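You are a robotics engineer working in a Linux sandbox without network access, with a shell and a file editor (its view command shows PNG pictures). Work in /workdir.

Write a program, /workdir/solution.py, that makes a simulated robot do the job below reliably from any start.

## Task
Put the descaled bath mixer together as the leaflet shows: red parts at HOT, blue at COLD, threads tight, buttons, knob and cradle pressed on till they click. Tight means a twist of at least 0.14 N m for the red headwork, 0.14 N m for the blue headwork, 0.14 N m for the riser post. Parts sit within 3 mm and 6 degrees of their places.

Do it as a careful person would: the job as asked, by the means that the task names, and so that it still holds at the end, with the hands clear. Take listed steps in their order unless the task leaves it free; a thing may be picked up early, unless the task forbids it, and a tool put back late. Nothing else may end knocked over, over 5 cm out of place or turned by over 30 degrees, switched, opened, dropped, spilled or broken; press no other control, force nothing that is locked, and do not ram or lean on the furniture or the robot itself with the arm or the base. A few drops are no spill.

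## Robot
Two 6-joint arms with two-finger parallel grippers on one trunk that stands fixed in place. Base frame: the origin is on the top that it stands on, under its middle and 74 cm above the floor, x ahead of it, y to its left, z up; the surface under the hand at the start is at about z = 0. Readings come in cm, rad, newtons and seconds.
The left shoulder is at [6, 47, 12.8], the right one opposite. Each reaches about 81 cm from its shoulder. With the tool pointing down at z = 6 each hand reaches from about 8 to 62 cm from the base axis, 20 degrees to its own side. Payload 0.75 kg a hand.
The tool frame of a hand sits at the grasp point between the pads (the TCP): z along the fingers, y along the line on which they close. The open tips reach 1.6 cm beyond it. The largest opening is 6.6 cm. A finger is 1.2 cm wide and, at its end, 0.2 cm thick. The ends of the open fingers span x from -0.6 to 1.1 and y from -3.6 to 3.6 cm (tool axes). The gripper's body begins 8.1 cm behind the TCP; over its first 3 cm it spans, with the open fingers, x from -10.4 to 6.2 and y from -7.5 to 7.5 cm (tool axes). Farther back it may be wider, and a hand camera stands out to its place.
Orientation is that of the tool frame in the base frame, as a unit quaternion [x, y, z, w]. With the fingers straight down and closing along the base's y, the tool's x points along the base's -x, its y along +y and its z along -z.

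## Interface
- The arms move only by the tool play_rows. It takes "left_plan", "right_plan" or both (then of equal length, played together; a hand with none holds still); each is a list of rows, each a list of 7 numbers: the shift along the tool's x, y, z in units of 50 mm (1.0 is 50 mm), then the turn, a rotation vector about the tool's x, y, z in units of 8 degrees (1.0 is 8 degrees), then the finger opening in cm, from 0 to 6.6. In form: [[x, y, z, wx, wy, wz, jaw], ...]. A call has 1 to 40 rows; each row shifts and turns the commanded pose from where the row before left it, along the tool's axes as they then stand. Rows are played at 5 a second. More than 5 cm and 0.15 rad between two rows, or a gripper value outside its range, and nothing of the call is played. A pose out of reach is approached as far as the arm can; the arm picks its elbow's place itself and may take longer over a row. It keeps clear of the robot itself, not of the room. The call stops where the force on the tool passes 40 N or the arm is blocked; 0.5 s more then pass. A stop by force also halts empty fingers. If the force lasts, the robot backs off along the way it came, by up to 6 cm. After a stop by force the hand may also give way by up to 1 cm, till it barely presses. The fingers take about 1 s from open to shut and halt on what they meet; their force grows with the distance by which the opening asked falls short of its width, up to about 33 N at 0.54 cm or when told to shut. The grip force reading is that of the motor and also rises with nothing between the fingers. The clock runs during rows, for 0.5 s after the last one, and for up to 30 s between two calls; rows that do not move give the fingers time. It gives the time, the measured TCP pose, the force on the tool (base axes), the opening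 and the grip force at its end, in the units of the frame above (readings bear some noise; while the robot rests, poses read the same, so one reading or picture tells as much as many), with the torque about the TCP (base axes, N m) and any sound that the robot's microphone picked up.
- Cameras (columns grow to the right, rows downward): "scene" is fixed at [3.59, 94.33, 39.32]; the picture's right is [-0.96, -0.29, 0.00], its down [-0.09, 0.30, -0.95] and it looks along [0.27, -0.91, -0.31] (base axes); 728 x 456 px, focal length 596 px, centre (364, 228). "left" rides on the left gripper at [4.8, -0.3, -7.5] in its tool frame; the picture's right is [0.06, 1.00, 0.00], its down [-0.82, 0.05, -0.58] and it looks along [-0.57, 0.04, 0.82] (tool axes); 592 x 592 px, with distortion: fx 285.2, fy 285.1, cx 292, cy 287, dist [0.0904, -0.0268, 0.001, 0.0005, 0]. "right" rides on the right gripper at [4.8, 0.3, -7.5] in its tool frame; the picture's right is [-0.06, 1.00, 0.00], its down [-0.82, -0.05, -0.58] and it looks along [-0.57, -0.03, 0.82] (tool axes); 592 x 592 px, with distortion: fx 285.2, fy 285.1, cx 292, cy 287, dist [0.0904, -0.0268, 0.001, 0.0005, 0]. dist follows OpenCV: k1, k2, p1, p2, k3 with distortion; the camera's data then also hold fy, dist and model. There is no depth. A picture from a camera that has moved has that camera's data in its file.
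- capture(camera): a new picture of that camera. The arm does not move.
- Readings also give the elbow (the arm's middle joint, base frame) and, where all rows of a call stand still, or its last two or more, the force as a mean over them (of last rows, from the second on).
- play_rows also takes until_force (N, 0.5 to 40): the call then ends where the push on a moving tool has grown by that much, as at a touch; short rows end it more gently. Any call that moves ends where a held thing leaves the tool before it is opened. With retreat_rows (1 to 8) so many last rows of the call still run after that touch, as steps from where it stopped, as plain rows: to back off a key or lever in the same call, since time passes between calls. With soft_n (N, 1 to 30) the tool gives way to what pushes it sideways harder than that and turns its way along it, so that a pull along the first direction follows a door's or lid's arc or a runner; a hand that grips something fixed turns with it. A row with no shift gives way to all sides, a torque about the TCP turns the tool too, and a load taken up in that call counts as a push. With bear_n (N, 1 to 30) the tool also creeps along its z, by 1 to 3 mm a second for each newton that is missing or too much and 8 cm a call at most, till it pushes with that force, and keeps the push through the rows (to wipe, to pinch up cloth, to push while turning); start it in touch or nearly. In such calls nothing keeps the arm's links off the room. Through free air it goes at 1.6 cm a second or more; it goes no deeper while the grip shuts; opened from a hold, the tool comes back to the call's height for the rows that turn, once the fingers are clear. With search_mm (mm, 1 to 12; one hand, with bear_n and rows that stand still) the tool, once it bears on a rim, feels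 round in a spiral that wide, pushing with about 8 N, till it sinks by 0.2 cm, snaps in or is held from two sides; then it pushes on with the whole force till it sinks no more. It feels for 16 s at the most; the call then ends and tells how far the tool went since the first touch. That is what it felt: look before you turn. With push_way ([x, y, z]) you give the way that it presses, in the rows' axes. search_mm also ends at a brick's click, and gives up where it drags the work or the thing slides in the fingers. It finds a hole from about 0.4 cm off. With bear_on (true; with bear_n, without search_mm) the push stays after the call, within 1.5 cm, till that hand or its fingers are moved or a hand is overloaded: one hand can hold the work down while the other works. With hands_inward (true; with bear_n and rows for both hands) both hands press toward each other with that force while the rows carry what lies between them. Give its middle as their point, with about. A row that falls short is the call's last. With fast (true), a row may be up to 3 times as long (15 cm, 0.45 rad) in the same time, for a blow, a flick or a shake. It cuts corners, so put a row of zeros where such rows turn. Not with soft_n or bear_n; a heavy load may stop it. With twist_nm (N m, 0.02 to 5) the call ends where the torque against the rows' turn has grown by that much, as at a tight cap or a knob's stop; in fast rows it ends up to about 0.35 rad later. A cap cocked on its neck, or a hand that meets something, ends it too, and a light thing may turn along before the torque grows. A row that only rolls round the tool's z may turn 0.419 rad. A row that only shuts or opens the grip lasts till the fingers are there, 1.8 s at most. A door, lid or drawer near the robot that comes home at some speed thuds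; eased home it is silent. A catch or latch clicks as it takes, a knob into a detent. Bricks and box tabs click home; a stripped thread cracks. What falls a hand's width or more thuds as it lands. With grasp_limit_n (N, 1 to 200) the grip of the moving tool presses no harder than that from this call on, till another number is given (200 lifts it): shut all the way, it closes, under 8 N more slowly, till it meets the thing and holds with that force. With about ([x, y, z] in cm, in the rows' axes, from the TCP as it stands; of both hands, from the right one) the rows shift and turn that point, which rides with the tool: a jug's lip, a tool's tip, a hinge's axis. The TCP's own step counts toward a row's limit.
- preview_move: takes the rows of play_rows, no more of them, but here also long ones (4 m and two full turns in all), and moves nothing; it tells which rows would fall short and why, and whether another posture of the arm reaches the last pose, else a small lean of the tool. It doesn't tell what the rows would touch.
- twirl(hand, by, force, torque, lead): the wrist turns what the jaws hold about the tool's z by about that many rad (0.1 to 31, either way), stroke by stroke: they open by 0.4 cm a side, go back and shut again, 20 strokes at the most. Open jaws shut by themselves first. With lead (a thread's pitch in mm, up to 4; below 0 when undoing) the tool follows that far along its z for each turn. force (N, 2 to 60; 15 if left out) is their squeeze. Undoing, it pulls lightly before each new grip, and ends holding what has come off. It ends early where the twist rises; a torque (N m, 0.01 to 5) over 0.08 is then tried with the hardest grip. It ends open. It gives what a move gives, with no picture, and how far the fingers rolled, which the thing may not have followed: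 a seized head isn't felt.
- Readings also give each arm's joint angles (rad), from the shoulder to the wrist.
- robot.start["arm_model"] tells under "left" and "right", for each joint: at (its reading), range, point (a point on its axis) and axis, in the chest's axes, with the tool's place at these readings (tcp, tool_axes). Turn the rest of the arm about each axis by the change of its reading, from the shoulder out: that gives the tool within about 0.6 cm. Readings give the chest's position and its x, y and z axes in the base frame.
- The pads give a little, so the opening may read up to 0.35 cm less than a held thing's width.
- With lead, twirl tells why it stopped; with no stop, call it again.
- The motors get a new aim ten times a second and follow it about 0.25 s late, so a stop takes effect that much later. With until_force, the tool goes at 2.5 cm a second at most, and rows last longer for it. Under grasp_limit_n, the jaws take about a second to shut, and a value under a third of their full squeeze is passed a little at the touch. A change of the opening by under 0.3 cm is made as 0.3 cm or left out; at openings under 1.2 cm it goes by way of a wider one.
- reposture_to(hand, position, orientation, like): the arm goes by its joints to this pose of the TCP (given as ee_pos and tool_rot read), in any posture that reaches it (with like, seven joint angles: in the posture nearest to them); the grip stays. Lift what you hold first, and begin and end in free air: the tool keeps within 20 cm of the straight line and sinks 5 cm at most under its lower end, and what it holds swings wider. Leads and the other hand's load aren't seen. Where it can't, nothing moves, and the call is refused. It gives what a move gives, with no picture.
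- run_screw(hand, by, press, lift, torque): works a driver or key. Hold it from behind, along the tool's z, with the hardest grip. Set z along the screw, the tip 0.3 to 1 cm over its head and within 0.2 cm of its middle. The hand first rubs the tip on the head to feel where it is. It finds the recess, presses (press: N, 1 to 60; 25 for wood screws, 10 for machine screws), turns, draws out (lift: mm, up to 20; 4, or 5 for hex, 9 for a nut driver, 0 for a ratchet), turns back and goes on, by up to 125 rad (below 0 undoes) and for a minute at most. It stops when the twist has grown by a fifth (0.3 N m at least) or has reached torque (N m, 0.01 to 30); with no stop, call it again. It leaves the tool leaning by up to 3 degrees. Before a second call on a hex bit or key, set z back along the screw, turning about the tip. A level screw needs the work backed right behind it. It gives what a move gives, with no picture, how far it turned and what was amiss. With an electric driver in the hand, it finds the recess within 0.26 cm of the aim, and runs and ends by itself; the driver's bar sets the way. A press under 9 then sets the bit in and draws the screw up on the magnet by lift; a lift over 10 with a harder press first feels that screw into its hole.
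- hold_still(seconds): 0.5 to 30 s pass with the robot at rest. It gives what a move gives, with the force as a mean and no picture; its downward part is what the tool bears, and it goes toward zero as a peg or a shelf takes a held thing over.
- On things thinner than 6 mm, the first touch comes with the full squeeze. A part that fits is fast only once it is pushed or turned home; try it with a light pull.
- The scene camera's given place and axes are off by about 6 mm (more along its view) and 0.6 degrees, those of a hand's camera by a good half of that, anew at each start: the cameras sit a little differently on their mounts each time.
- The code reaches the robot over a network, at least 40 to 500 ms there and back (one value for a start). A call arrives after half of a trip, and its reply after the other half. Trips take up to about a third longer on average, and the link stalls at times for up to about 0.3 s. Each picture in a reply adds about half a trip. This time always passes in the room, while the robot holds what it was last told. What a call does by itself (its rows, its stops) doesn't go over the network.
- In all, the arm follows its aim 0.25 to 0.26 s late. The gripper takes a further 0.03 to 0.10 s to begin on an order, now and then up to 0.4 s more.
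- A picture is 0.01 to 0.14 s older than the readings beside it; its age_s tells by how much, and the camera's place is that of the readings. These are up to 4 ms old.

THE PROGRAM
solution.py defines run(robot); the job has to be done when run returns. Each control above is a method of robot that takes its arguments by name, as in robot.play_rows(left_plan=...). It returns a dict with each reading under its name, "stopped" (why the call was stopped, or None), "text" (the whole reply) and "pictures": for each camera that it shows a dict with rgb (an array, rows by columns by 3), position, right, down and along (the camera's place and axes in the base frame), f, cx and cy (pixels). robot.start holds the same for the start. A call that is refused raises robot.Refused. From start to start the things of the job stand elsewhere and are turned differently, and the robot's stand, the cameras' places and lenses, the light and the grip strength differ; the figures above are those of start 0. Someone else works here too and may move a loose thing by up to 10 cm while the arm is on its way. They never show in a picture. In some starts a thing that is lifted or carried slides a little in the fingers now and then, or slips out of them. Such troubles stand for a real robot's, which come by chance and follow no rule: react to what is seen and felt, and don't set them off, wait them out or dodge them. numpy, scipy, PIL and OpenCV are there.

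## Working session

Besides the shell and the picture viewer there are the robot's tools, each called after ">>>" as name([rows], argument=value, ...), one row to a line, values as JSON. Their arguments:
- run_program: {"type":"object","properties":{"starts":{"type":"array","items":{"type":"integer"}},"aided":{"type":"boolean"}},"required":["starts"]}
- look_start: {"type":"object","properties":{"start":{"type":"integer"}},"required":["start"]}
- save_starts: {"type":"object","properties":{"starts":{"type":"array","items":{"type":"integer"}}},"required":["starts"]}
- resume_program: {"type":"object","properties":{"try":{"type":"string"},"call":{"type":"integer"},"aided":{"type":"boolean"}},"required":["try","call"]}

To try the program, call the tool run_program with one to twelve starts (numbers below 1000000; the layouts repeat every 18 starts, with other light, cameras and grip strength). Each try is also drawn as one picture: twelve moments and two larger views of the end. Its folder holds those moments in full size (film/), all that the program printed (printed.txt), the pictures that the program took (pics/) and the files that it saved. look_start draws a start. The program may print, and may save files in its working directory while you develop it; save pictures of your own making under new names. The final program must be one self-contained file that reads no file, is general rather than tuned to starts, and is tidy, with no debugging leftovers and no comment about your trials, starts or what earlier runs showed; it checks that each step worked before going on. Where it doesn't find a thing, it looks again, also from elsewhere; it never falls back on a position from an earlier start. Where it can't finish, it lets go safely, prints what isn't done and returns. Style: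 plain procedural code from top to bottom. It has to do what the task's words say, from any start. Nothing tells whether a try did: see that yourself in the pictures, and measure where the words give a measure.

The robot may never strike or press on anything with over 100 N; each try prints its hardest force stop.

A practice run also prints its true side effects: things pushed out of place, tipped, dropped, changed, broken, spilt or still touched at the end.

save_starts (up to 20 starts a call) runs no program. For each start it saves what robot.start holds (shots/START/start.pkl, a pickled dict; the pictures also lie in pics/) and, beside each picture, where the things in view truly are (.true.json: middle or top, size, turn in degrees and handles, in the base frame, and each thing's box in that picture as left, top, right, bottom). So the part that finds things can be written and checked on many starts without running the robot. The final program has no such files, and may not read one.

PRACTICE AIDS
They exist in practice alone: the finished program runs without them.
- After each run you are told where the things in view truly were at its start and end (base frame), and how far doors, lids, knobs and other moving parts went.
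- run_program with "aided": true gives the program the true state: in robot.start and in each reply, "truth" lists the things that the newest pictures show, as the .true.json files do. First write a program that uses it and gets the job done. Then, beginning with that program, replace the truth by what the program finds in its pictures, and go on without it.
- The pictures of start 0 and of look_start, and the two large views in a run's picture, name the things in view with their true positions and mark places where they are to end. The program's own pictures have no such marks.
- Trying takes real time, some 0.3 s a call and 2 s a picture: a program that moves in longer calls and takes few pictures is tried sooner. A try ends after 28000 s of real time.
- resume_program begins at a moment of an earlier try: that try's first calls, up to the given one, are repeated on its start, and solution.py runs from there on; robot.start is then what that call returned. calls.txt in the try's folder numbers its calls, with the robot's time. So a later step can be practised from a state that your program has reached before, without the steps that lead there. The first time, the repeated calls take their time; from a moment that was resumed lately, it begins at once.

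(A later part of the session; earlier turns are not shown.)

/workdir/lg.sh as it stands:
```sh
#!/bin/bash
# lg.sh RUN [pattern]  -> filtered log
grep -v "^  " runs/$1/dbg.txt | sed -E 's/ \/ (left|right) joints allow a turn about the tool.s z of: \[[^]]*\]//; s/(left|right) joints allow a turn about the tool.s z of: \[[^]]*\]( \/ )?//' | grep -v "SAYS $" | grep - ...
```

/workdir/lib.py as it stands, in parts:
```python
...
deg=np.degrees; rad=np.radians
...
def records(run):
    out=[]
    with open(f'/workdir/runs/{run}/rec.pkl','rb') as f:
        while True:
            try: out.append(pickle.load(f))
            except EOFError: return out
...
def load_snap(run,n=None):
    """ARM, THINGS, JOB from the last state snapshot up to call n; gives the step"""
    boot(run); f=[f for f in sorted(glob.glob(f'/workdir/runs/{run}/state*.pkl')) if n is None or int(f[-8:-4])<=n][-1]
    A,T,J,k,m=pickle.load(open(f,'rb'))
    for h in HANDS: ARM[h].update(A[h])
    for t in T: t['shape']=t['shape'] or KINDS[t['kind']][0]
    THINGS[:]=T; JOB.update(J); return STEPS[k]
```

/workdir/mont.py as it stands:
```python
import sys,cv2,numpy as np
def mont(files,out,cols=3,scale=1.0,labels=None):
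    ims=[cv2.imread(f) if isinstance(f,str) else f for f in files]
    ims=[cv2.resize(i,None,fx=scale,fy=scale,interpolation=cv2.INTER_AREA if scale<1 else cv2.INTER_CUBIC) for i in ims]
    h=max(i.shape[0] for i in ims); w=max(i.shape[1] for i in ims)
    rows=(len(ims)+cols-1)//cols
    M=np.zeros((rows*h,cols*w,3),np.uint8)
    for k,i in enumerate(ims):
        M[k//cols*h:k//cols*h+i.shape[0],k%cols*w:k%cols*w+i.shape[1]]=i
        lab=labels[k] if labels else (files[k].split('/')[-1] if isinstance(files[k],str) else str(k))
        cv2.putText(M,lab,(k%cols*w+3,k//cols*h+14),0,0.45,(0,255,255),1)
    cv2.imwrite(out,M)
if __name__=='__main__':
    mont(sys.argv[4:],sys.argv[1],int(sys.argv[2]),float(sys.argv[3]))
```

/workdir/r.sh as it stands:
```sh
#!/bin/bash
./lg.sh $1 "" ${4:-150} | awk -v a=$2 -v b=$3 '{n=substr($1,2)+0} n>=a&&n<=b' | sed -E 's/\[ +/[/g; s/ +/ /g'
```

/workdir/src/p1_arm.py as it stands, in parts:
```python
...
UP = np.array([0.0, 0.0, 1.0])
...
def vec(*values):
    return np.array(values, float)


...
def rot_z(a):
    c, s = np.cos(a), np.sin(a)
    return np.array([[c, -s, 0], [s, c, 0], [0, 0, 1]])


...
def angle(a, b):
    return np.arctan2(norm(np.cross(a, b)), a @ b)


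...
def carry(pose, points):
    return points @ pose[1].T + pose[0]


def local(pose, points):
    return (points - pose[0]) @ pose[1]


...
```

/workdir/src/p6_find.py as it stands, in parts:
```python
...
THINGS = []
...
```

```bash
cd /workdir && cat > t_end.py <<'EOF'
"""t_end.py PREFIX : last true pose of each part relative to the mixer (aided runs)"""
from lib import *
for r in sorted(glob.glob(f'runs/{sys.argv[1]}*')):
    last={}
    for n,name,k,d,w in records(r[5:]):
        T=d.get('truth') if d['pictures'] else None
        if not T: continue
        m=[t for t in T if t['name']=='bath mixer body']
        if not m: continue
        m=m[0]; R=rot_z(rad(m['yaw'])); M=(vec(*m['centre'])*vec(1,1,0)+R@vec(0,2.3,0),R)
        for t in T:
            p=local(M,vec(*t['centre']))
            if p[2]>7 and abs(p[0])<12 and abs(p[1])<8: last[t['name'],int(round(p[0]/9))]=(n,p,t['tilt'],(t['yaw']-m['yaw']+45)%90-45,t)
    print(r[-3:],' '.join('%s%+d t%d%s'%(k[0].split()[-1],k[1],v[2],' y%d'%v[3] if k[0].split()[-1] in('handle','cradle','handset') else '') for k,v in sorted(last.items()) if v[2]>1 or (abs(v[3])>1 and k[0].split()[-1] in('handle','cradle','handset'))),'| handset',last['shower handset',0][:3])
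print(last['shower handset',0][4])
EOF
python3 t_end.py 016; for r in runs/016_*; do r=${r#runs/}; echo "== $r"; ./lg.sh $r "twist" 130 | grep -v stopped | sed -E 's/\] \[ *-?[0-9]+\.[0-9 ].*/]/'; done
```

```text
120  | handset (665, array([-1.42,  0.09, 19.8 ]), 0)
121 handset+0 t4 y0 | handset (809, array([-1.6 , -0.05, 19.8 ]), 4)
122 handle+1 t0 y2 handset+0 t2 y0 | handset (676, array([-1.56,  0.08, 19.8 ]), 2)
123  | handset (783, array([-1.55,  0.05, 19.8 ]), 1)
124  | handset (660, array([-1.55, -0.08, 19.8 ]), 1)
125 handle-1 t0 y2 piston+0 t180 | handset (710, array([-1.46,  0.03, 19.8 ]), 1)
129 handle+1 t0 y2 handset+0 t4 y0 | handset (608, array([-1.29, -0.02, 19.8 ]), 4)
130  | handset (677, array([-1.18,  0.13, 19.8 ]), 1)
131 handle-1 t0 y2 | handset (670, array([-1.46,  0.  , 19.8 ]), 0)
133 piston+0 t180 cradle+0 t0 y2 handset+0 t3 y1 | handset (626, array([-1.52, -0.  , 19.8 ]), 3)
134  | handset (639, array([-1.46,  0.03, 19.8 ]), 1)
135 handle+1 t0 y-2 | handset (674, array([-1.36,  0.06, 19.8 ]), 1)
{'name': 'shower handset', 'centre': [32.4, 3.7, 19.8], 'size': [19.9, 5.2, 4.7], 'yaw': -85.0, 'tilt': 1, 'foot_top_z': [17.4, 22.2]}
== 016_start120
[229 540s] twist 0.988 2.59 [17, 26, 24, 20, 23, 19, 27, 28, 57, 43]
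[307 723s] twist 0.577 2.56 [16, 24, 23, 26, 23, 27, 29, 26, 54, 59]
[574 1198s] twist -1.95 3.42 [23, 21, 27, 30, 26, 27, 28, 37, 33, 26, 24, 22, 24, 19, 24, 35, 35]
== 016_start121
[209 499s] twist 0.985 2.54 [14, 17, 22, 19, 23, 23, 28, 31, 26, 52, 55]
[304 715s] twist 1.5 2.54 [19, 20, 16, 22, 22, 26, 17, 27, 27, 36, 47]
[663 1501s] twist -2.01 3.41 [22, 22, 19, 22, 22, 22, 28, 25, 28, 30, 32, 45, 48]
== 016_start122
[209 444s] twist 0.866 2.52 [16, 21, 24, 24, 27, 26, 29, 42, 50]
[294 594s] twist 0.406 2.52 [9, 10, 14, 18, 19, 15, 18, 9, 22, 3, 10]
[320 635s] twist -1.21 2.55 [19, 22, 22, 22, 22, 24, 27, 25, 46, 50]
[558 1036s] twist -1.82 3.4 [22, 24, 22, 27, 30, 27, 15, 15, 18, 18, 18, 34, 26, 36, 43]
== 016_start123
[221 512s] twist 1.59 2.53 [7, 28, 27, 31, 51, 46]
[287 640s] twist 0.901 2.75 [19, 22, 23, 23, 23, 26, 24, 0, 12, -3]
[301 657s] twist -1.81 2.53 [8, 27, 27, 29, 36, 44]
[705 1489s] twist -1.84 3.41 [19, 22, 21, 20, 26, 27, 26, 24, 47, 50]
== 016_start124
[194 410s] twist 2.42 2.53 [5, 0, 8, 9, 4, 5]
[205 432s] twist 2.17 2.53 [36, 43]
[306 592s] twist -0.371 2.53 [16, 13, 15, 19, 23, 14, 17, 10, 17, 10, 13, 15, 22, 17, 13, 7, 3, 11]
[324 613s] twist -0.976 2.53 [15, 24, 20, 29, 25, 28, 28, 31, 31, 53, 59]
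[595 1072s] twist -1.52 3.41 [29, 31, 28, 26, 26, 40, 45]
== 016_start125
[220 474s] twist 0.767 2.54 [15, 19, 22, 23, 27, 27, 25, 25, 42, 50]
[317 628s] twist 1.2 2.54 [19, 21, 21, 26, 25, 27, 29, 24, 40, 51]
[615 1114s] twist -2.19 3.43 [26, 26, 58, 55]
== 016_start129
[210 541s] twist 0.791 2.55 [21, 23, 22, 26, 30, 27, 23, 28, 43, 44]
[279 693s] twist 1.43 2.55 [19, 18, 24, 29, 26, 24, 25, 27, 41, 51]
[543 1280s] twist -1.73 3.44 [19, 25, 22, 27, 27, 26, 25, 61, 58]
== 016_start130
[205 522s] twist 1.49 2.52 [15, 18, 20, 22, 27, 24, 29, 28, 29, 54, 63]
[287 698s] twist 0.772 2.56 [16, 17, 22, 21, 27, 27, 26, 28, 29, 56, 62]
[587 1305s] twist -2.21 3.42 [20, 25, 24, 59, 55]
== 016_start131
[211 456s] twist 1.58 2.55 [23, 29, 29, 57, 72]
[279 583s] twist 1.32 2.55 [8, 17, 20, 23, 26, 27, 29, 31, 28, 48, 57]
[583 1160s] twist -1.89 3.11 [8, 21, 28, 24, 27, 31, 26, 17, 12, 10, 2]
[597 1176s] twist -1.73 3.4 [21, 28, 27, 37, 37]
== 016_start133
[223 531s] twist 0.53 2.52 [15, 22, 17, 26, 26, 30, 29, 32, 25, 47, 58]
[292 682s] twist 1.21 2.52 [20, 18, 19, 27, 24, 25, 28, 29, 38, 45]
[560 1241s] twist -1.49 3.39 [18, 20, 26, 26, 31, 27, 23, 31, 25, 2, 13, 10, 24, 31, 34, 35]
== 016_start134
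[210 538s] twist 0.569 2.56 [16, 21, 23, 24, 28, 28, 30, 37, 42]
[299 731s] twist 1.96 2.56 [23, 21, 24, 28, 29, 30, 36, 45]
[539 1246s] twist -2.05 3.42 [11, 19, 23, 21, 21, 23, 25, 23, 22, 26, 24, 36, 39]
== 016_start135
[206 471s] twist 1.31 2.54 [22, 20, 25, 24, 26, 25, 28, 47, 54]
[274 611s] twist 0.571 2.54 [21, 14, 20, 23, 27, 26, 27, 27, 47, 54]
[590 1209s] twist -1.17 3.39 [21, 28, 26, 26, 26, 33, 18, 16, 18, 10, 27, 30, 42, 41]
```

View /workdir/runs/016_start130/film.png

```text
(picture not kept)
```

```bash
cd /workdir && for r in runs/016_*; do r=${r#runs/}; echo -n "${r#016_start}: "; ./lg.sh $r "seat\?|TRUE seated" | tail -2 | tr '\n' ' ' | sed -E 's/mixer \[[^]]*\]//; s/ +/ /g'; echo; done; ./r.sh 016_start130 650 680; ls runs/016_start130 | grep -v -E "^(im|s)[0-9]|^state"
```

```text
120: [657 1346s] TRUE seated handset [ 0.37 0.09 20.86] tilt 0 yaw 0 -173 [665 1365s] seat? [0.02 0.01 0.02] [ 0.52 -0.19] 
121: [801 1804s] TRUE seated handset [ 0.18 -0.05 20.86] tilt 4 yaw 0 -76 [809 1824s] seat? [-0.16 0.04 0.06] [4.23 0.2 ] 
122: [668 1232s] TRUE seated handset [ 0.22 0.08 20.86] tilt 2 yaw 0 6 [676 1244s] seat? [-0.11 -0.04 -0.01] [ 1.89 -0.22] 
123: [775 1591s] TRUE seated handset [ 0.23 0.05 20.86] tilt 1 yaw 0 -96 [783 1606s] seat? [-0.14 -0.04 -0.05] [0.69 0.08] 
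124: [652 1157s] TRUE seated handset [ 0.24 -0.08 20.86] tilt 1 yaw 1 -127 [660 1169s] seat? [-0.06 -0.05 0.02] [0.9 0.55] 
125: [701 1262s] TRUE seated handset [ 0.33 0.03 20.86] tilt 1 yaw 0 -89 [710 1282s] seat? [-0.02 -0. -0. ] [1.43 0.01] 
129: [600 1401s] TRUE seated handset [ 0.5 -0.02 20.86] tilt 4 yaw 0 104 [608 1419s] seat? [ 0.18 -0.05 0.01] [3.37 0.11] 
130: [668 1479s] TRUE seated handset [ 0.6 0.13 20.86] tilt 1 yaw -1 -77 [677 1501s] seat? [ 0.25 -0.01 0.03] [ 1.07 -0.38] 
131: [661 1277s] TRUE seated handset [ 0.32 0. 20.86] tilt 0 yaw 0 -94 [670 1297s] seat? [-0.02 0.06 0.01] [0.48 0.07] 
133: [618 1346s] TRUE seated handset [ 0.26 -0. 20.86] tilt 3 yaw 1 -80 [626 1362s] seat? [-0.1 -0.04 0.02] [2.71 0.54] 
134: [630 1441s] TRUE seated handset [ 0.32 0.03 20.86] tilt 1 yaw 0 -13 [639 1469s] seat? [ 0.03 -0.04 -0.04] [ 1.31 -0.6 ] 
135: [665 1361s] TRUE seated handset [ 0.42 0.06 20.86] tilt 1 yaw -1 -84 [674 1382s] seat? [ 0.08 -0.02 0.06] [ 0.26 -0.69] 
[652 1450s] part handset [-1.3 1.82 1.06 -0.49 -0.88 -0.42] [0.69 1. 1. ]
[652 1450s] TRUE take handset [33.04 6.39 4.46] tilt 6 yaw 1 mixer [32.6, 3.1, 4.6] -77
[654 1454s] at part [-0.85 0.25 0.14] [0.9 -0.2 2.4]
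[655 1456s] opening 2.12
[658 1463s] held [0.26 0.01 -0.44 0.06 -1.68 0.18] [0.64 0.71 1. ] 0
[658 1463s] mixer [0.54 1.21 -0.49 0.25 0.47 0.37] 0.677
[659 1466s] bring 3.40 [2.07 1.09 1.04] [0.2 0.5 0. ]
[660 1466s] held [-1.5 -0.04 -0.48 -0.32 1.61 -0.07] [0.68 0.71 1. ] 0
[660 1466s] mixer [-0.83 -0.36 0.07 -0.06 -0.29 -0.79] 0.618
[661 1469s] bring 1.45 [-0.1 0.18 -1.85] [4.5 7.7 0.2]
[662 1471s] bring 0.65 [0.33 -0.18 0.23] [4.6 7. 0.2]
[663 1472s] bring 0.18 [-0.29 0.93 -0.88] [-1. -1.7 4.5]
[664 1474s] bring -0.30 [-0.21 1.29 3.82] [0.2 0.1 11. ]
[668 1479s] TRUE seated handset [0.6 0.13 20.86] tilt 1 yaw -1 mixer [32.6, 3.1, 4.6] -77
[668 1479s] mixer [0.53 1.04 0.56 0.13 -0.22 0.24] 0.584
[668 1479s] part handset [-0.13 0.55 0.4 -0.22 -1.49 -0.18] [0.66 1. 1. ]
[677 1501s] mixer [-0.58 -1.72 -0.02 -0.17 0.08 0.2 ] 0.572
[677 1501s] mixer [0.25 -0.15 -0.27 0.13 0.02 -0.15] 0.617
[677 1501s] mixer [0.3 -0.2 -0.12 -0.16 -0.05 -0.06] 0.581
[677 1501s] mixer [-0.25 0.18 0.02 -0.05 0.12 0.05] 0.587
[677 1501s] AGAIN handset 4 [0.1 -0.4 -0.05] [0.66 1. 4. ]
[677 1501s] FOUND handset [34.12 4.83 19.81] 1.07 0.66
[677 1501s] seat? [0.25 -0.01 0.03] [1.07 -0.38]
[677 1501s] DONE 17 None
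[678 1520s] END wall 3869 cpu 171
calls.txt
dbg.txt
film
film.png
pics
printed.txt
rec.pkl
solution.py
stash.pkl
```

```bash
cd /workdir && cat > t_hs.py <<'EOF'
from lib import *
for r in sorted(glob.glob('runs/01[56]_*')):
    run=r[5:]; load_snap(run,int(sorted(glob.glob(r+'/state*'))[0][-8:-4]))
    h=[t for t in THINGS if t['kind']=='handset'][0]; m=[t for t in THINGS if t['kind']=='blocked mat'][0]
    print(run,local(h['pose'],carry(m['pose'],vec(7.5,-1.95,4.4))),'roll %.1f'%deg(angle(h['pose'][1][:,2],UP)),h['pose'][1][2])
EOF
python3 t_hs.py; ./r.sh 016_start121 440 560 130 | grep -v "mixer \[.*\] 0\.[0-9]*$" | sed -E 's/mixer \[.*//' | head -110
```

```text
015_start108 [-0.3   0.08 -0.04] roll 5.4 [0.   0.09 1.  ]
015_start109 [-0.29  0.1  -0.1 ] roll 7.1 [0.   0.12 0.99]
015_start110 [-0.31  0.13 -0.04] roll 5.7 [-0.   0.1  1. ]
015_start111 [-0.3   0.12 -0.06] roll 5.8 [0.   0.1  0.99]
015_start112 [-0.3   0.12 -0.07] roll 6.1 [0.   0.11 0.99]
015_start113 [-0.31  0.09 -0.02] roll 5.7 [-0.   0.1  1. ]
015_start114 [-0.31  0.1  -0.04] roll 5.7 [-0.   0.1  1. ]
015_start115 [-0.29  0.1  -0.04] roll 5.9 [-0.    0.1   0.99]
015_start116 [-0.3   0.1  -0.05] roll 5.8 [0.   0.1  0.99]
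015_start117 [-0.3   0.1  -0.05] roll 5.9 [0.   0.1  0.99]
015_start118 [-0.28  0.11 -0.03] roll 5.4 [-0.    0.09  1.  ]
015_start119 [-0.3   0.11 -0.09] roll 7.2 [-0.    0.13  0.99]
016_start120 [-0.29  0.12 -0.05] roll 6.0 [-0.    0.1   0.99]
016_start121 [-0.28  0.11 -0.07] roll 5.8 [0.   0.1  0.99]
016_start122 [-0.3   0.12 -0.02] roll 5.6 [-0.   0.1  1. ]
016_start123 [-0.3   0.09 -0.04] roll 5.4 [0.   0.09 1.  ]
016_start124 [-0.28  0.17 -0.06] roll 6.4 [-0.    0.11  0.99]
016_start125 [-0.29  0.08 -0.05] roll 5.4 [0.   0.09 1.  ]
016_start129 [-0.32  0.1  -0.03] roll 5.6 [-0.   0.1  1. ]
016_start130 [-0.3   0.09 -0.05] roll 5.6 [0.  0.1 1. ]
016_start131 [-0.32  0.09 -0.02] roll 5.6 [-0.   0.1  1. ]
016_start133 [-0.31  0.12 -0.03] roll 5.8 [-0.    0.1   0.99]
016_start134 [-0.29  0.11 -0.07] roll 5.8 [0.   0.1  0.99]
016_start135 [-0.3   0.1  -0.07] roll 5.7 [0.  0.1 1. ]
[444 1002s] TRUE seated knob [0. -5.6 8.2] tilt 0 yaw -49 
[444 1002s] part knob [-0.31 0.48 0.03 2.56 1.11 -0.92] [0.55 1. 1. ]
[444 1002s] seat? [-0.05 -0.02 0. ] [2.81 -0. ]
[444 1002s] DONE 10 None
[444 1002s] PLAN red button 0.107 red button direct left (1, 0, 0) [15.02 25.26 0.7 ]
[446 1010s] part red button [1.24 -1.18 0. -0.39 -1.7 2.29] [0.67 0.95 1. ]
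[446 1010s] TRUE take red button [-25.09 -14.08 0. ] tilt 0 yaw 89 
[448 1014s] at part [0.1 -1.25 -0.42] [0.7 -0.5 2.5]
[449 1016s] opening 2.02
[452 1022s] held [-0.27 0.07 -2.47 -0.99 -19.69 -2.13] [0.66 1. 1. ] 0.06
[453 1025s] bring 1.80 [-0.64 -0.71 -0.5 ] [-4.1 5.5 -1.6]
[454 1025s] held [1.85 -0.2 -1.31 0.44 6.27 1.28] [0.66 0.99 1. ] 0
[455 1027s] bring 1.25 [0.8 0.69 0.94] [4.1 -5.1 1.8]
[456 1028s] bring 1.25 [0.35 0.59 -1.61] [-3.1 4. -1.7]
[457 1030s] bring 0.45 [0.28 0.21 5.33] [4. -3. 3.8]
[458 1032s] bring -0.30 [-0.12 0.6 9.64] [-3.7 6.5 17.3]
[459 1032s] TRUE blocked at 0.66 red button [-8.88 0.12 13.9 ] tilt 14 yaw 39 
[460 1034s] bring 1.06 [-0.01 0.09 -2.94] [-6.1 6.8 -1.8]
[461 1034s] held [0.18 0.03 0.58 0.03 16.61 -0.06] [0.71 0.95 1. ] 0.06
[461 1034s] SETBACK the part has tipped in the fingers
[462 1037s] REPLAN 0.0916 True
[464 1040s] held [-2.59 0.21 1.82 -1.19 -23.23 -2.06] [0.74 0.99 1. ] 0.06
[465 1043s] bring 1.80 [2.18 0.44 -0.67] [-4.3 4.8 -2.3]
[466 1043s] held [1.82 0.26 -1.45 -0.8 5.76 -2.69] [0.65 0.99 1. ] 0
[467 1045s] bring 1.25 [0.29 0.06 1.46] [3.8 -3.8 0.8]
[468 1047s] bring 0.45 [1.83 -0.5 4.99] [3.1 -0.6 16. ]
[469 1047s] TRUE blocked at 0.95 red button [-8.73 0.29 14.3 ] tilt 18 yaw 64 
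[470 1049s] bring 1.35 [0.91 -0.71 -1.54] [-3.3 4.1 -1.2]
[471 1049s] held [-0.15 -0.1 -1.29 0.44 -4.09 1.57] [0.66 0.99 1. ] 0
[472 1051s] bring 1.30 [0.15 -0.37 0.45] [-3.5 3.9 -0.8]
[473 1053s] bring 0.50 [0.66 0.39 2.93] [2.4 0.1 9.7]
[474 1053s] TRUE blocked at 0.79 red button [-8.85 0.22 14. ] tilt 22 yaw 66 
[475 1055s] bring 1.19 [0.03 0.12 -3.79] [-4.2 6.6 -5.5]
[476 1055s] held [0.65 -0.06 -1.11 0.11 0.71 0.1 ] [0.62 0.99 1. ] 0
[477 1057s] bring 1.14 [-0.52 -0.79 2.81] [4.1 -4.6 0.8]
[478 1058s] bring 1.14 [-0.46 -0.06 2.76] [-3. 3. 1.8]
[479 1060s] bring 0.34 [0.2 1.42 5.33] [2.5 2.4 17.7]
[480 1060s] TRUE blocked at 0.88 red button [-8.85 0.22 14. ] tilt 22 yaw 67 
[481 1062s] bring 1.28 [-0.07 0.46 2.04] [-1.2 1.1 -2.6]
[482 1062s] held [3.18 0.01 -2.09 0.51 26.11 -0.44] [0.71 0.95 1. ] 0.06
[482 1062s] SETBACK the part has tipped in the fingers
[483 1065s] REPLAN 1.95 False
[485 1086s] held [-3.88 -0.06 3.48 -0.05 -27.17 -0.57] [0.72 0.99 1. ] 0.06
[486 1089s] bring 1.20 [1.41 -1.33 2.59] [-0.4 4.5 1. ]
[487 1090s] bring 0.31 [-2.07 0.13 0.22] [0.6 -1.2 1.9]
[488 1092s] bring -0.09 [-1.46 -0.91 0.76] [-0.5 -0.3 1.4]
[500 1122s] AGAIN red button 4 [0.05 0.19 -0.48] [0.7 0.95 4. ]
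[500 1122s] FOUND red button [13.65 -0.2 0.72] 4.23 0.662
[500 1122s] PLAN red button 0.0767 red button direct left (1, 0, 0) [13.66 -0.16 0.7 ]
[503 1140s] part red button [-0.12 -1.82 0. -0.19 -0.01 -3.92] [0.67 0.94 1. ]
[503 1140s] TRUE take red button [-0.84 -21.78 0. ] tilt 0 yaw -54 
[506 1145s] at part [0.3 -0.56 1.72] [-0.3 -5.8 -0.7]
[507 1147s] opening 2.02
[510 1152s] held [0.44 0.02 0.32 -0.01 1.81 -0.26] [0.65 0.9 1. ] 0
[511 1155s] bring 1.80 [-0.71 -0.52 0.04] [3.2 -3.6 1.3]
[512 1155s] held [-0.01 -0.09 0.19 0.37 0.34 -0.73] [0.72 0.93 1. ] 0
[513 1157s] bring 1.25 [0.47 1.27 -0.4 ] [3.1 -4.7 1.4]
[514 1158s] bring 1.25 [-1.35 -0.8 -1.12] [-2.5 3.7 -1.4]
[515 1160s] bring 0.45 [-0.04 -0.8 2.8 ] [-1.1 -0.7 4.8]
[516 1162s] bring -0.30 [0.42 -2.27 5.23] [1. -2.2 14. ]
[517 1164s] push 12 [-0.1 -0.03 0.09] [2.5 -0.1 8. ]
[518 1166s] push 18 [-0.12 -0.05 -0.02] [3.8 -3.4 14.7]
[519 1168s] push 24 [-0.36 0.11 -0.32] [6.9 -5.9 19.1]
[521 1169s] held [2.57 -0.05 -0.83 0.22 16.75 -0.66] [0.73 0.95 1. ] 0
[521 1169s] SETBACK the part has tipped in the fingers
[522 1172s] REPLAN 0.303 True
[524 1175s] held [-0.13 -0.07 -0.14 0.15 0.29 -0.6 ] [0.68 0.82 1. ] 0
[525 1178s] bring 1.80 [-1.12 -0.49 0.91] [2.1 -3.9 0.8]
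[526 1178s] held [0.08 0.03 -0.15 -0.14 0.16 -0.11] [0.73 0.84 1. ] 0
[527 1180s] bring 1.25 [1.19 -0.04 -1.91] [-1. 0.4 0.5]
[528 1181s] bring 1.25 [0.27 0.22 -0.35] [2.5 -3.5 0.6]
[529 1183s] bring 0.45 [0.82 -0.68 1.25] [-0.6 1. 5.3]
[530 1185s] bring -0.30 [1.25 -1.3 3.16] [-1.5 0.9 5.3]
[531 1187s] HEARD snap
[531 1187s] push 12 [-1.01 0.71 -1.31] [7.1 -7.8 7.8]
[535 1192s] TRUE seated red button [-9. 0.05 13.6 ] tilt 0 yaw 3 
[535 1192s] part red button [-0.11 0.11 -0.82 1.46 0.77 2.61] [0.7 0.88 1. ]
[535 1192s] seat? [-0.01 -0.01 -0.08] [1.66 0. ]
[535 1192s] DONE 11 None
[536 1192s] TRUE seated handle [-9. 0.05 11.6 ] tilt 0 yaw 90 
[536 1192s] part handle [-0.37 0.6 1. 1.53 1.36 0.65] [0.57 1. 1. ]
[536 1192s] seat? [-0.07 -0.02 0.1 ] [2.05 0.87]
[536 1192s] DONE 12 None
[536 1192s] PLAN blue button 1.71 blue button direct left (1, 0, -20) [22.28 18.54 0.7 ]
[538 1201s] part blue button [0.94 -2.33 -0.01 0.49 -0.21 -0.42] [0.72 0.91 1. ]
[538 1201s] TRUE take blue button [-16.76 -8.74 0. ] tilt 0 yaw 154 
[540 1205s] at part [0.55 -0.17 0.7 ] [0.6 -0.6 1.5]
[541 1206s] opening 1.98
[544 1214s] held [-0.67 -0.01 -0.47 0.1 0.99 -0.42] [0.72 0.4 1. ] 0
[545 1216s] bring 1.80 [-0.87 1.38 -0.6 ] [4.5 -8.1 1.7]
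[546 1216s] held [-0.1 0.03 -0.18 -0.03 -0.33 0.1 ] [0.71 0.46 1. ] 0
[547 1219s] bring 1.25 [-0.63 -0.79 -4.36] [-0.9 2.6 -0.2]
[548 1220s] bring 1.25 [-0.87 -0.9 2.57] [0.1 0.5 -3.2]
[549 1222s] bring 0.45 [-0.21 1.13 2.88] [3.9 -8.1 1.1]
[550 1224s] HEARD snap
[550 1224s] bring -0.30 [-0.33 -0.63 3.05] [0. -1. 7.]
[554 1229s] TRUE seated blue button [9.02 -0.01 13.6 ] tilt 0 yaw 176 
[554 1229s] part blue button [0.28 -0.31 0.27 1.21 -0.59 0.83] [0.66 1. 1. ]
[554 1229s] seat? [0.04 0.02 0.03] [1.36 0. ]
[554 1229s] DONE 13 None
[555 1229s] TRUE seated handle [8.92 0.01 11.6 ] tilt 0 yaw 91 
[555 1229s] part handle [0.2 0.7 -0.09 0.95 -0.4 0.82] [0.58 1. 1. ]
[555 1229s] seat? [-0.06 0.04 -0.01] [1.04 0.82]
[555 1229s] DONE 14 None
[555 1229s] PLAN riser 6.32 riser relay right (0, 0.35, 100) [37.44 -10.9 1.81]
[558 1266s] part riser [-0.02 0.19 -0.18 -0.92 0.9 -0.45] [0.62 1. 1. ]
[558 1266s] TRUE take riser [14.96 -0.98 -4.05] tilt 96 yaw -169 
```

```bash
cd /workdir && for r in runs/016_*; do r=${r#runs/}; ./lg.sh $r "PLAN|held" 140 | awk -v r=$r '/ PLAN/{k=$4" "$5} / held/&&$NF>0{print r, k, $0}' | sed -E 's/\[ +/[/g; s/ +/ /g'; done; python3 mont.py v/a.png 4 1 runs/016_start121/s0{452,454,461,464,482,485,510,521}_held.jpg
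```

```text
016_start120 jumper 1.45 [117 309s] held [-1.7 0.34 1.31 -0.24 -8.58 -1.72] [0.7 1. 1. ] 0.06
016_start121 red headwork [155 392s] held [-0.37 -0.01 -1.59 0.08 1.25 -0.37] [0.66 1. 1. ] 0.06
016_start121 red headwork [157 395s] held [-0.73 0.03 2.09 0.02 0.39 0.01] [0.68 1. 1. ] 0.06
016_start121 red button [452 1022s] held [-0.27 0.07 -2.47 -0.99 -19.69 -2.13] [0.66 1. 1. ] 0.06
016_start121 red button [461 1034s] held [0.18 0.03 0.58 0.03 16.61 -0.06] [0.71 0.95 1. ] 0.06
016_start121 red button [464 1040s] held [-2.59 0.21 1.82 -1.19 -23.23 -2.06] [0.74 0.99 1. ] 0.06
016_start121 red button [482 1062s] held [3.18 0.01 -2.09 0.51 26.11 -0.44] [0.71 0.95 1. ] 0.06
016_start121 red button [485 1086s] held [-3.88 -0.06 3.48 -0.05 -27.17 -0.57] [0.72 0.99 1. ] 0.06
016_start122 blue headwork [220 462s] stopped stopped in row 5 (left hand): the held thing left the tool; the commanded pose is now the measured one
016_start122 blue headwork [220 462s] SETBACK stopped in row 5 (left hand): the held thing left the tool; the commanded pose is now the measured one
016_start122 riser 0.221 [491 923s] held [-39.16 0.49 1.21 -0.15 -29.56 0.14] [0.44 0.87 1. ] 0.08
016_start122 riser 0.221 [493 929s] held [39.17 -0.47 21.62 0.37 29.18 0.05] [0.58 1. 1. ] 0.08
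016_start123 red button [446 926s] held [-3.39 0.12 0.91 -0.51 -29.83 -0.85] [0.7 0.98 1. ] 0.06
016_start123 red button [449 934s] held [1.76 -0.05 -2.35 -0.06 -0.05 -0.25] [0.64 0.99 1. ] 0.06
016_start123 red button [456 940s] held [3.39 -0.28 -1.97 2.09 29.37 -3.51] [0.73 0.97 1. ] 0.06
016_start123 red button [459 974s] held [-3.73 0.12 2.4 -1.4 -30.25 -2.76] [0.7 0.98 1. ] 0.06
016_start123 riser 0.366 [618 1326s] held [-9.71 -0.08 19.71 -0.06 -10.41 -1.79] [0.41 0.89 1. ] 0.08
016_start123 riser 0.366 [620 1333s] held [-49.37 0.34 -9.38 -0.15 -29.96 -0.44] [0.51 0.87 1. ] 0.08
016_start124 jumper 1.44 [123 292s] held [-1.68 0.33 1.67 -0.17 -8.27 -0.94] [0.72 1. 1. ] 0.06
016_start124 blue headwork [222 467s] held [-1.96 0.1 0.57 -0.1 0.15 -0.19] [0.68 1. 1. ] 0.06
016_start124 blue headwork [224 469s] held [0.41 0.01 -1.13 0.41 -0.02 -0.11] [0.69 1. 1. ] 0.06
016_start125 jumper 1.45 [143 333s] held [-0.59 0.18 -2. -0.22 -8.93 -2.15] [0.7 1. 1. ] 0.06
016_start129 jumper 1.48 [109 317s] held [-1.55 0.71 1.5 -0.41 -8.43 -2.41] [0.75 1. 1. ] 0.06
016_start129 jumper 1.86 [128 358s] held [5.07 0.16 -0.36 -0.49 4.43 -1.18] [0.68 1. 1. ] 0.06
016_start129 jumper 1.86 [134 366s] held [-6.1 -0.06 -1.77 0.22 -10.95 0.87] [0.66 1. 1. ] 0.06
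016_start129 red button [426 1016s] held [-0.63 0.41 -0.38 -0.81 -4.11 -2.25] [0.69 1. 1. ] 0.06
016_start129 red button [428 1019s] held [-1.04 -0. 2.4 -0.07 0.31 0.16] [0.68 1. 1. ] 0.06
016_start130 red button [451 1044s] held [-0.62 0.08 -1.44 -0.76 -18.25 -3.35] [0.71 1. 1. ] 0.06
016_start130 red button [470 1068s] held [0.61 -0.04 -2.96 -0.37 -1.5 -1.19] [0.67 1. 1. ] 0.06
016_start130 red button [482 1082s] held [-0.26 0.01 2.2 1.11 12.17 1.91] [0.71 1. 1. ] 0.06
016_start130 red button [487 1092s] held [0.27 0.06 -1.16 0.03 -0.27 0.06] [0.76 1. 1. ] 0.06
016_start131 jumper 1.42 [134 316s] held [0.8 0.35 -0.99 -0.25 -0.64 -1.69] [0.69 1. 1. ] 0.06
016_start131 red button [457 932s] held [-1.04 -0.1 -1.06 0.36 -21.08 0.14] [0.72 0.99 1. ] 0.06
016_start131 red button [459 937s] held [3.57 -0.09 -2.73 0.57 25.19 -1.01] [0.68 1. 1. ] 0.06
016_start131 handset 1.18 [650 1264s] held [0.99 0.02 -1.86 -0.23 -0.13 0.24] [0.73 1. 1. ] 0.06
016_start133 red headwork [165 412s] held [0.3 -0.01 -1.32 -0.14 -1.26 0.01] [0.62 1. 1. ] 0.06
016_start133 red headwork [167 415s] held [-0.13 -0.05 0.66 0.39 0.01 -0.01] [0.63 1. 1. ] 0.06
016_start134 jumper 0.846 [111 317s] held [0.13 0.35 -1.31 -0.66 -4.32 -1.75] [0.74 1. 1. ] 0.06
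016_start134 blue headwork [222 563s] stopped stopped in row 9 (left hand): the held thing left the tool; the commanded pose is now the measured one
016_start134 blue headwork [222 563s] SETBACK stopped in row 9 (left hand): the held thing left the tool; the commanded pose is now the measured one
016_start134 blue headwork [240 606s] held [0.07 -0.05 0.38 -0.38 0.29 0.46] [0.71 1. 1. ] 0.06
016_start134 blue headwork [242 609s] held [-0.57 0.03 0.31 -0.28 -0.26 0.13] [0.71 1. 1. ] 0.06
016_start134 blue headwork [250 622s] held [0.87 -0.19 0.26 3.25 0.18 -1.45] [0.7 1. 1. ] 0.06
016_start134 red button [431 1013s] held [-1.56 0.18 1.24 -0.94 -19.78 -1.72] [0.75 1. 1. ] 0.06
016_start134 red button [433 1016s] held [2.2 -0.17 -0.37 1.03 21.14 0.09] [0.75 1. 1. ] 0.06
016_start134 cradle 0.143 [586 1352s] held [1.06 -0.03 -0.25 0.04 8.9 0.31] [0.67 1. 1. ] 0.06
016_start135 jumper 1.31 [139 339s] held [0.69 0.7 3.45 -0.65 3.59 -2.52] [0.69 1. 1. ] 0.06
016_start135 blue headwork [220 505s] held [-0.3 -0.09 -0.31 -0.11 0.55 0.44] [0.7 1. 1. ] 0.06
016_start135 riser 1.57 [520 1081s] held [2.73 0.05 2.58 -0.08 -4.24 0.08] [0.64 1. 1. ] 0.06
016_start135 handset 1.18 [637 1305s] stopped stopped in row 5 (right hand): the held thing left the tool; the commanded pose is now the measured one
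016_start135 handset 1.18 [637 1305s] SETBACK stopped in row 5 (right hand): the held thing left the tool; the commanded pose is now the measured one
```

View /workdir/v/a.png

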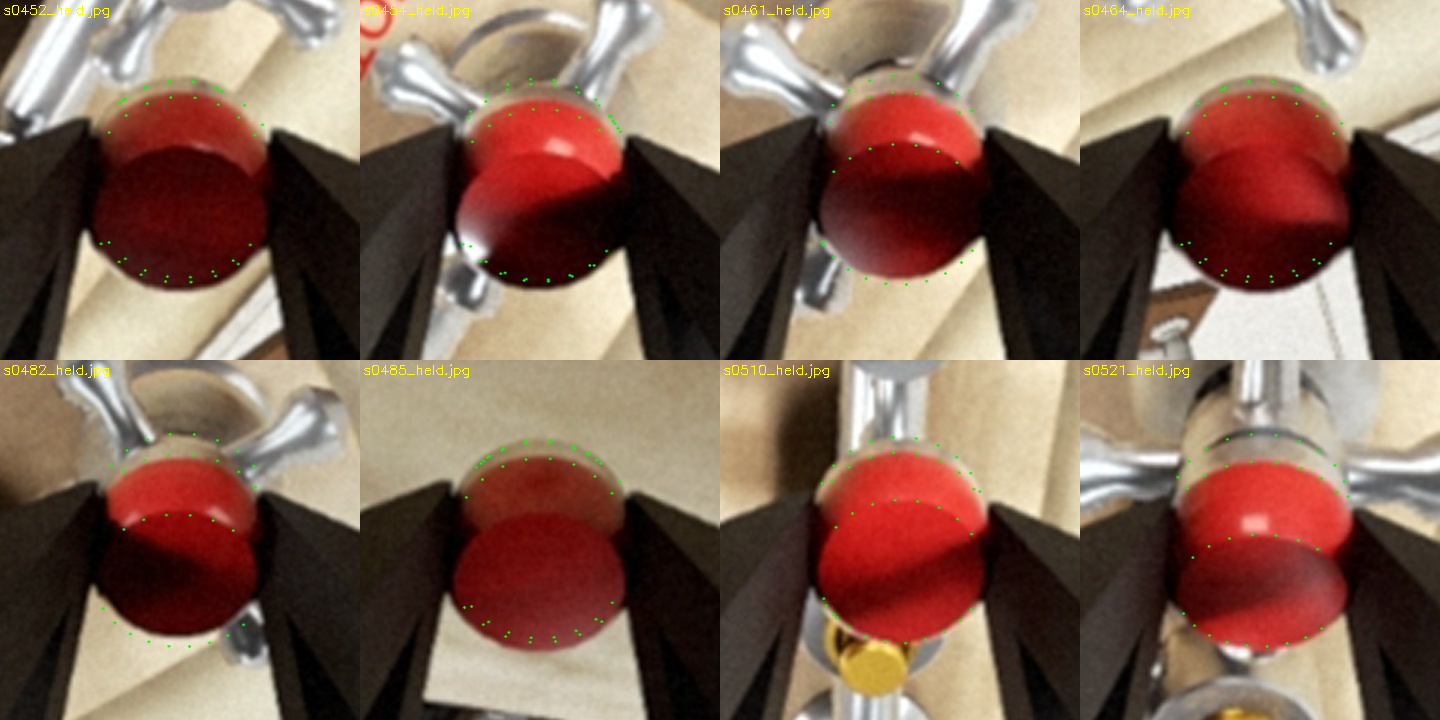

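```bash
cd /workdir && python3 mont.py v/a.png 4 1 runs/016_start122/s0{491,493,495}_held.jpg runs/016_start123/s0{618,620,622}_held.jpg runs/016_start129/s0{128,134}_held.jpg;  ./r.sh 016_start122 483 505 130 | grep -v "mixer \[.*\] 0\.[0-9]*$" | sed -E 's/mixer \[.*//'; ./r.sh 016_start123 608 660 130 | grep -v "mixer \[.*\] 0\.[0-9]*$" | sed -E 's/mixer \[.*//'
```

```text
[483 907s] TRUE seated handle [9.1 0.06 11.6 ] tilt 0 yaw -178 
[483 907s] part handle [0.28 0.05 0.15 -0.45 -0.3 0.15] [0.62 1. 1. ]
[483 907s] seat? [0.03 0. 0.02] [0.55 1.39]
[483 907s] DONE 14 None
[483 907s] PLAN riser 0.221 riser direct right (1, 0, 0) [36.22 -22.47 6.15]
[485 914s] part riser [2.36 0.45 0.03 0.53 -0.96 2.75] [0.66 0.77 1. ]
[485 914s] TRUE take riser [3.97 -20.01 0.85] tilt 0 yaw -88 
[487 917s] at part [-0.17 0.54 0.18] [0.1 0.9 2. ]
[488 918s] opening 1.29
[491 923s] held [-39.16 0.49 1.21 -0.15 -29.56 0.14] [0.44 0.87 1. ] 0.08
[491 923s] SETBACK the part has moved in the fingers
[491 923s] REPLAN 0.503 True
[493 929s] held [39.17 -0.47 21.62 0.37 29.18 0.05] [0.58 1. 1. ] 0.08
[494 932s] bring 2.60 [-2.57 2.1 3.92] [-3.8 -7.7 -3.7]
[495 932s] held [0.27 -0.3 0.72 0.13 0.27 -0.34] [0.73 0.95 1. ] 0
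[496 934s] bring 1.10 [0.39 0.05 -1.41] [4.7 7.3 1.4]
[497 935s] bring 0.30 [-0.38 -1.02 0. ] [3.7 7.7 1.5]
[498 937s] bring -0.30 [1.33 0.79 2.17] [7.6 11.9 2.4]
[502 941s] TRUE seated riser [0.04 0.01 8.75] tilt 0 yaw 171 
[502 941s] part riser [0.15 -0. 0.1 0.01 0.08 -2.04] [0.71 1. 1. ]
[502 941s] seat? [0.01 -0. 0.01] [0.08 -0. ]
[502 941s] SCREW right 0.586 [-2.62 2.88]
[505 951s] TRUE seated riser [0.04 0.01 8.75] tilt 0 yaw 171 
[505 951s] part riser [-0.16 0.04 0.08 0.2 0.15 -0.47] [0.69 1. 1. ]
[610 1286s] PLAN riser 0.366 riser direct right (1, 0, -10) [32.92 -27.06 6.24]
[612 1314s] part riser [2.93 1.81 0.35 1.08 -1.13 -1.48] [0.62 0.67 1. ]
[612 1314s] TRUE take riser [24.03 -2.29 0.85] tilt 0 yaw 0 
[614 1317s] at part [0.81 -0.28 0.33] [1. 0.7 2.2]
[615 1319s] opening 1.3
[618 1326s] held [-9.71 -0.08 19.71 -0.06 -10.41 -1.79] [0.41 0.89 1. ] 0.08
[618 1326s] SETBACK the part has moved in the fingers
[618 1326s] REPLAN 1.41 False
[620 1333s] held [-49.37 0.34 -9.38 -0.15 -29.96 -0.44] [0.51 0.87 1. ] 0.08
[620 1333s] SETBACK the part has moved in the fingers
[620 1333s] REPLAN 1.88 False
[622 1342s] held [-0.45 0.85 0.06 -0.13 -0.22 -0.82] [0.46 0.68 1. ] 0
[623 1344s] bring 1.20 [1.65 -1.72 0.36] [3.5 7.4 -1.4]
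[624 1346s] bring 0.30 [0.27 0.46 0.09] [0.7 1. 0.4]
[625 1347s] bring -0.25 [-0.01 0.1 -1.13] [1.5 1.6 0.8]
[636 1364s] AGAIN riser 4 [-0.25 0.33 -3.62] [0.28 0.29 4. ]
[636 1364s] FOUND riser [15.51 -0.46 1.74] 95.6 0.636
[636 1364s] PLAN riser 1.55 riser direct right (0, 0, 70) [15.51 -0.46 1.83]
[638 1371s] part riser [0.34 0.43 -0.2 -0.72 -0.82 0.4 ] [0.66 1. 1. ]
[638 1371s] TRUE take riser [-0.52 -22.26 -3.95] tilt 96 yaw 8 
[640 1375s] at part [0.75 0.39 0.57] [-0.1 1.1 0.7]
[641 1376s] opening 1.3
[644 1384s] held [0.52 0.03 -0.63 0.22 -1.24 -0.12] [0.71 0.83 1. ] 0
[645 1386s] bring 2.60 [-0.65 2.54 4.2 ] [-2.3 -4.6 -1.7]
[646 1386s] held [0.08 -0.02 0.14 0.14 -0.04 -0.02] [0.71 0.83 1. ] 0
[647 1388s] bring 1.10 [0.99 0.49 2.51] [0.5 0.9 0.5]
[648 1389s] bring 1.10 [0.78 -0.4 -0.07] [0.6 0.6 0.6]
[649 1390s] bring 0.30 [0.23 -0.82 -1.06] [-0.1 -0.5 0.9]
[650 1392s] bring -0.30 [1.02 -0.97 3.67] [-2.2 -4.4 5.4]
[654 1396s] TRUE seated riser [-0.04 0.01 8.75] tilt 0 yaw -28 
[654 1396s] part riser [0.44 -0.1 -0.54 0.22 0.06 1.83] [0.67 1. 1. ]
[654 1396s] seat? [0.01 0.04 -0.05] [0.22 0. ]
[654 1396s] SCREW right 0.865 [-2.62 2.88]
[656 1403s] TRUE seated riser [-0.04 0.01 8.75] tilt 0 yaw -28 
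[656 1403s] part riser [-0.14 -0.09 -0.07 0.03 0.18 -1.98] [0.68 1. 1. ]
```

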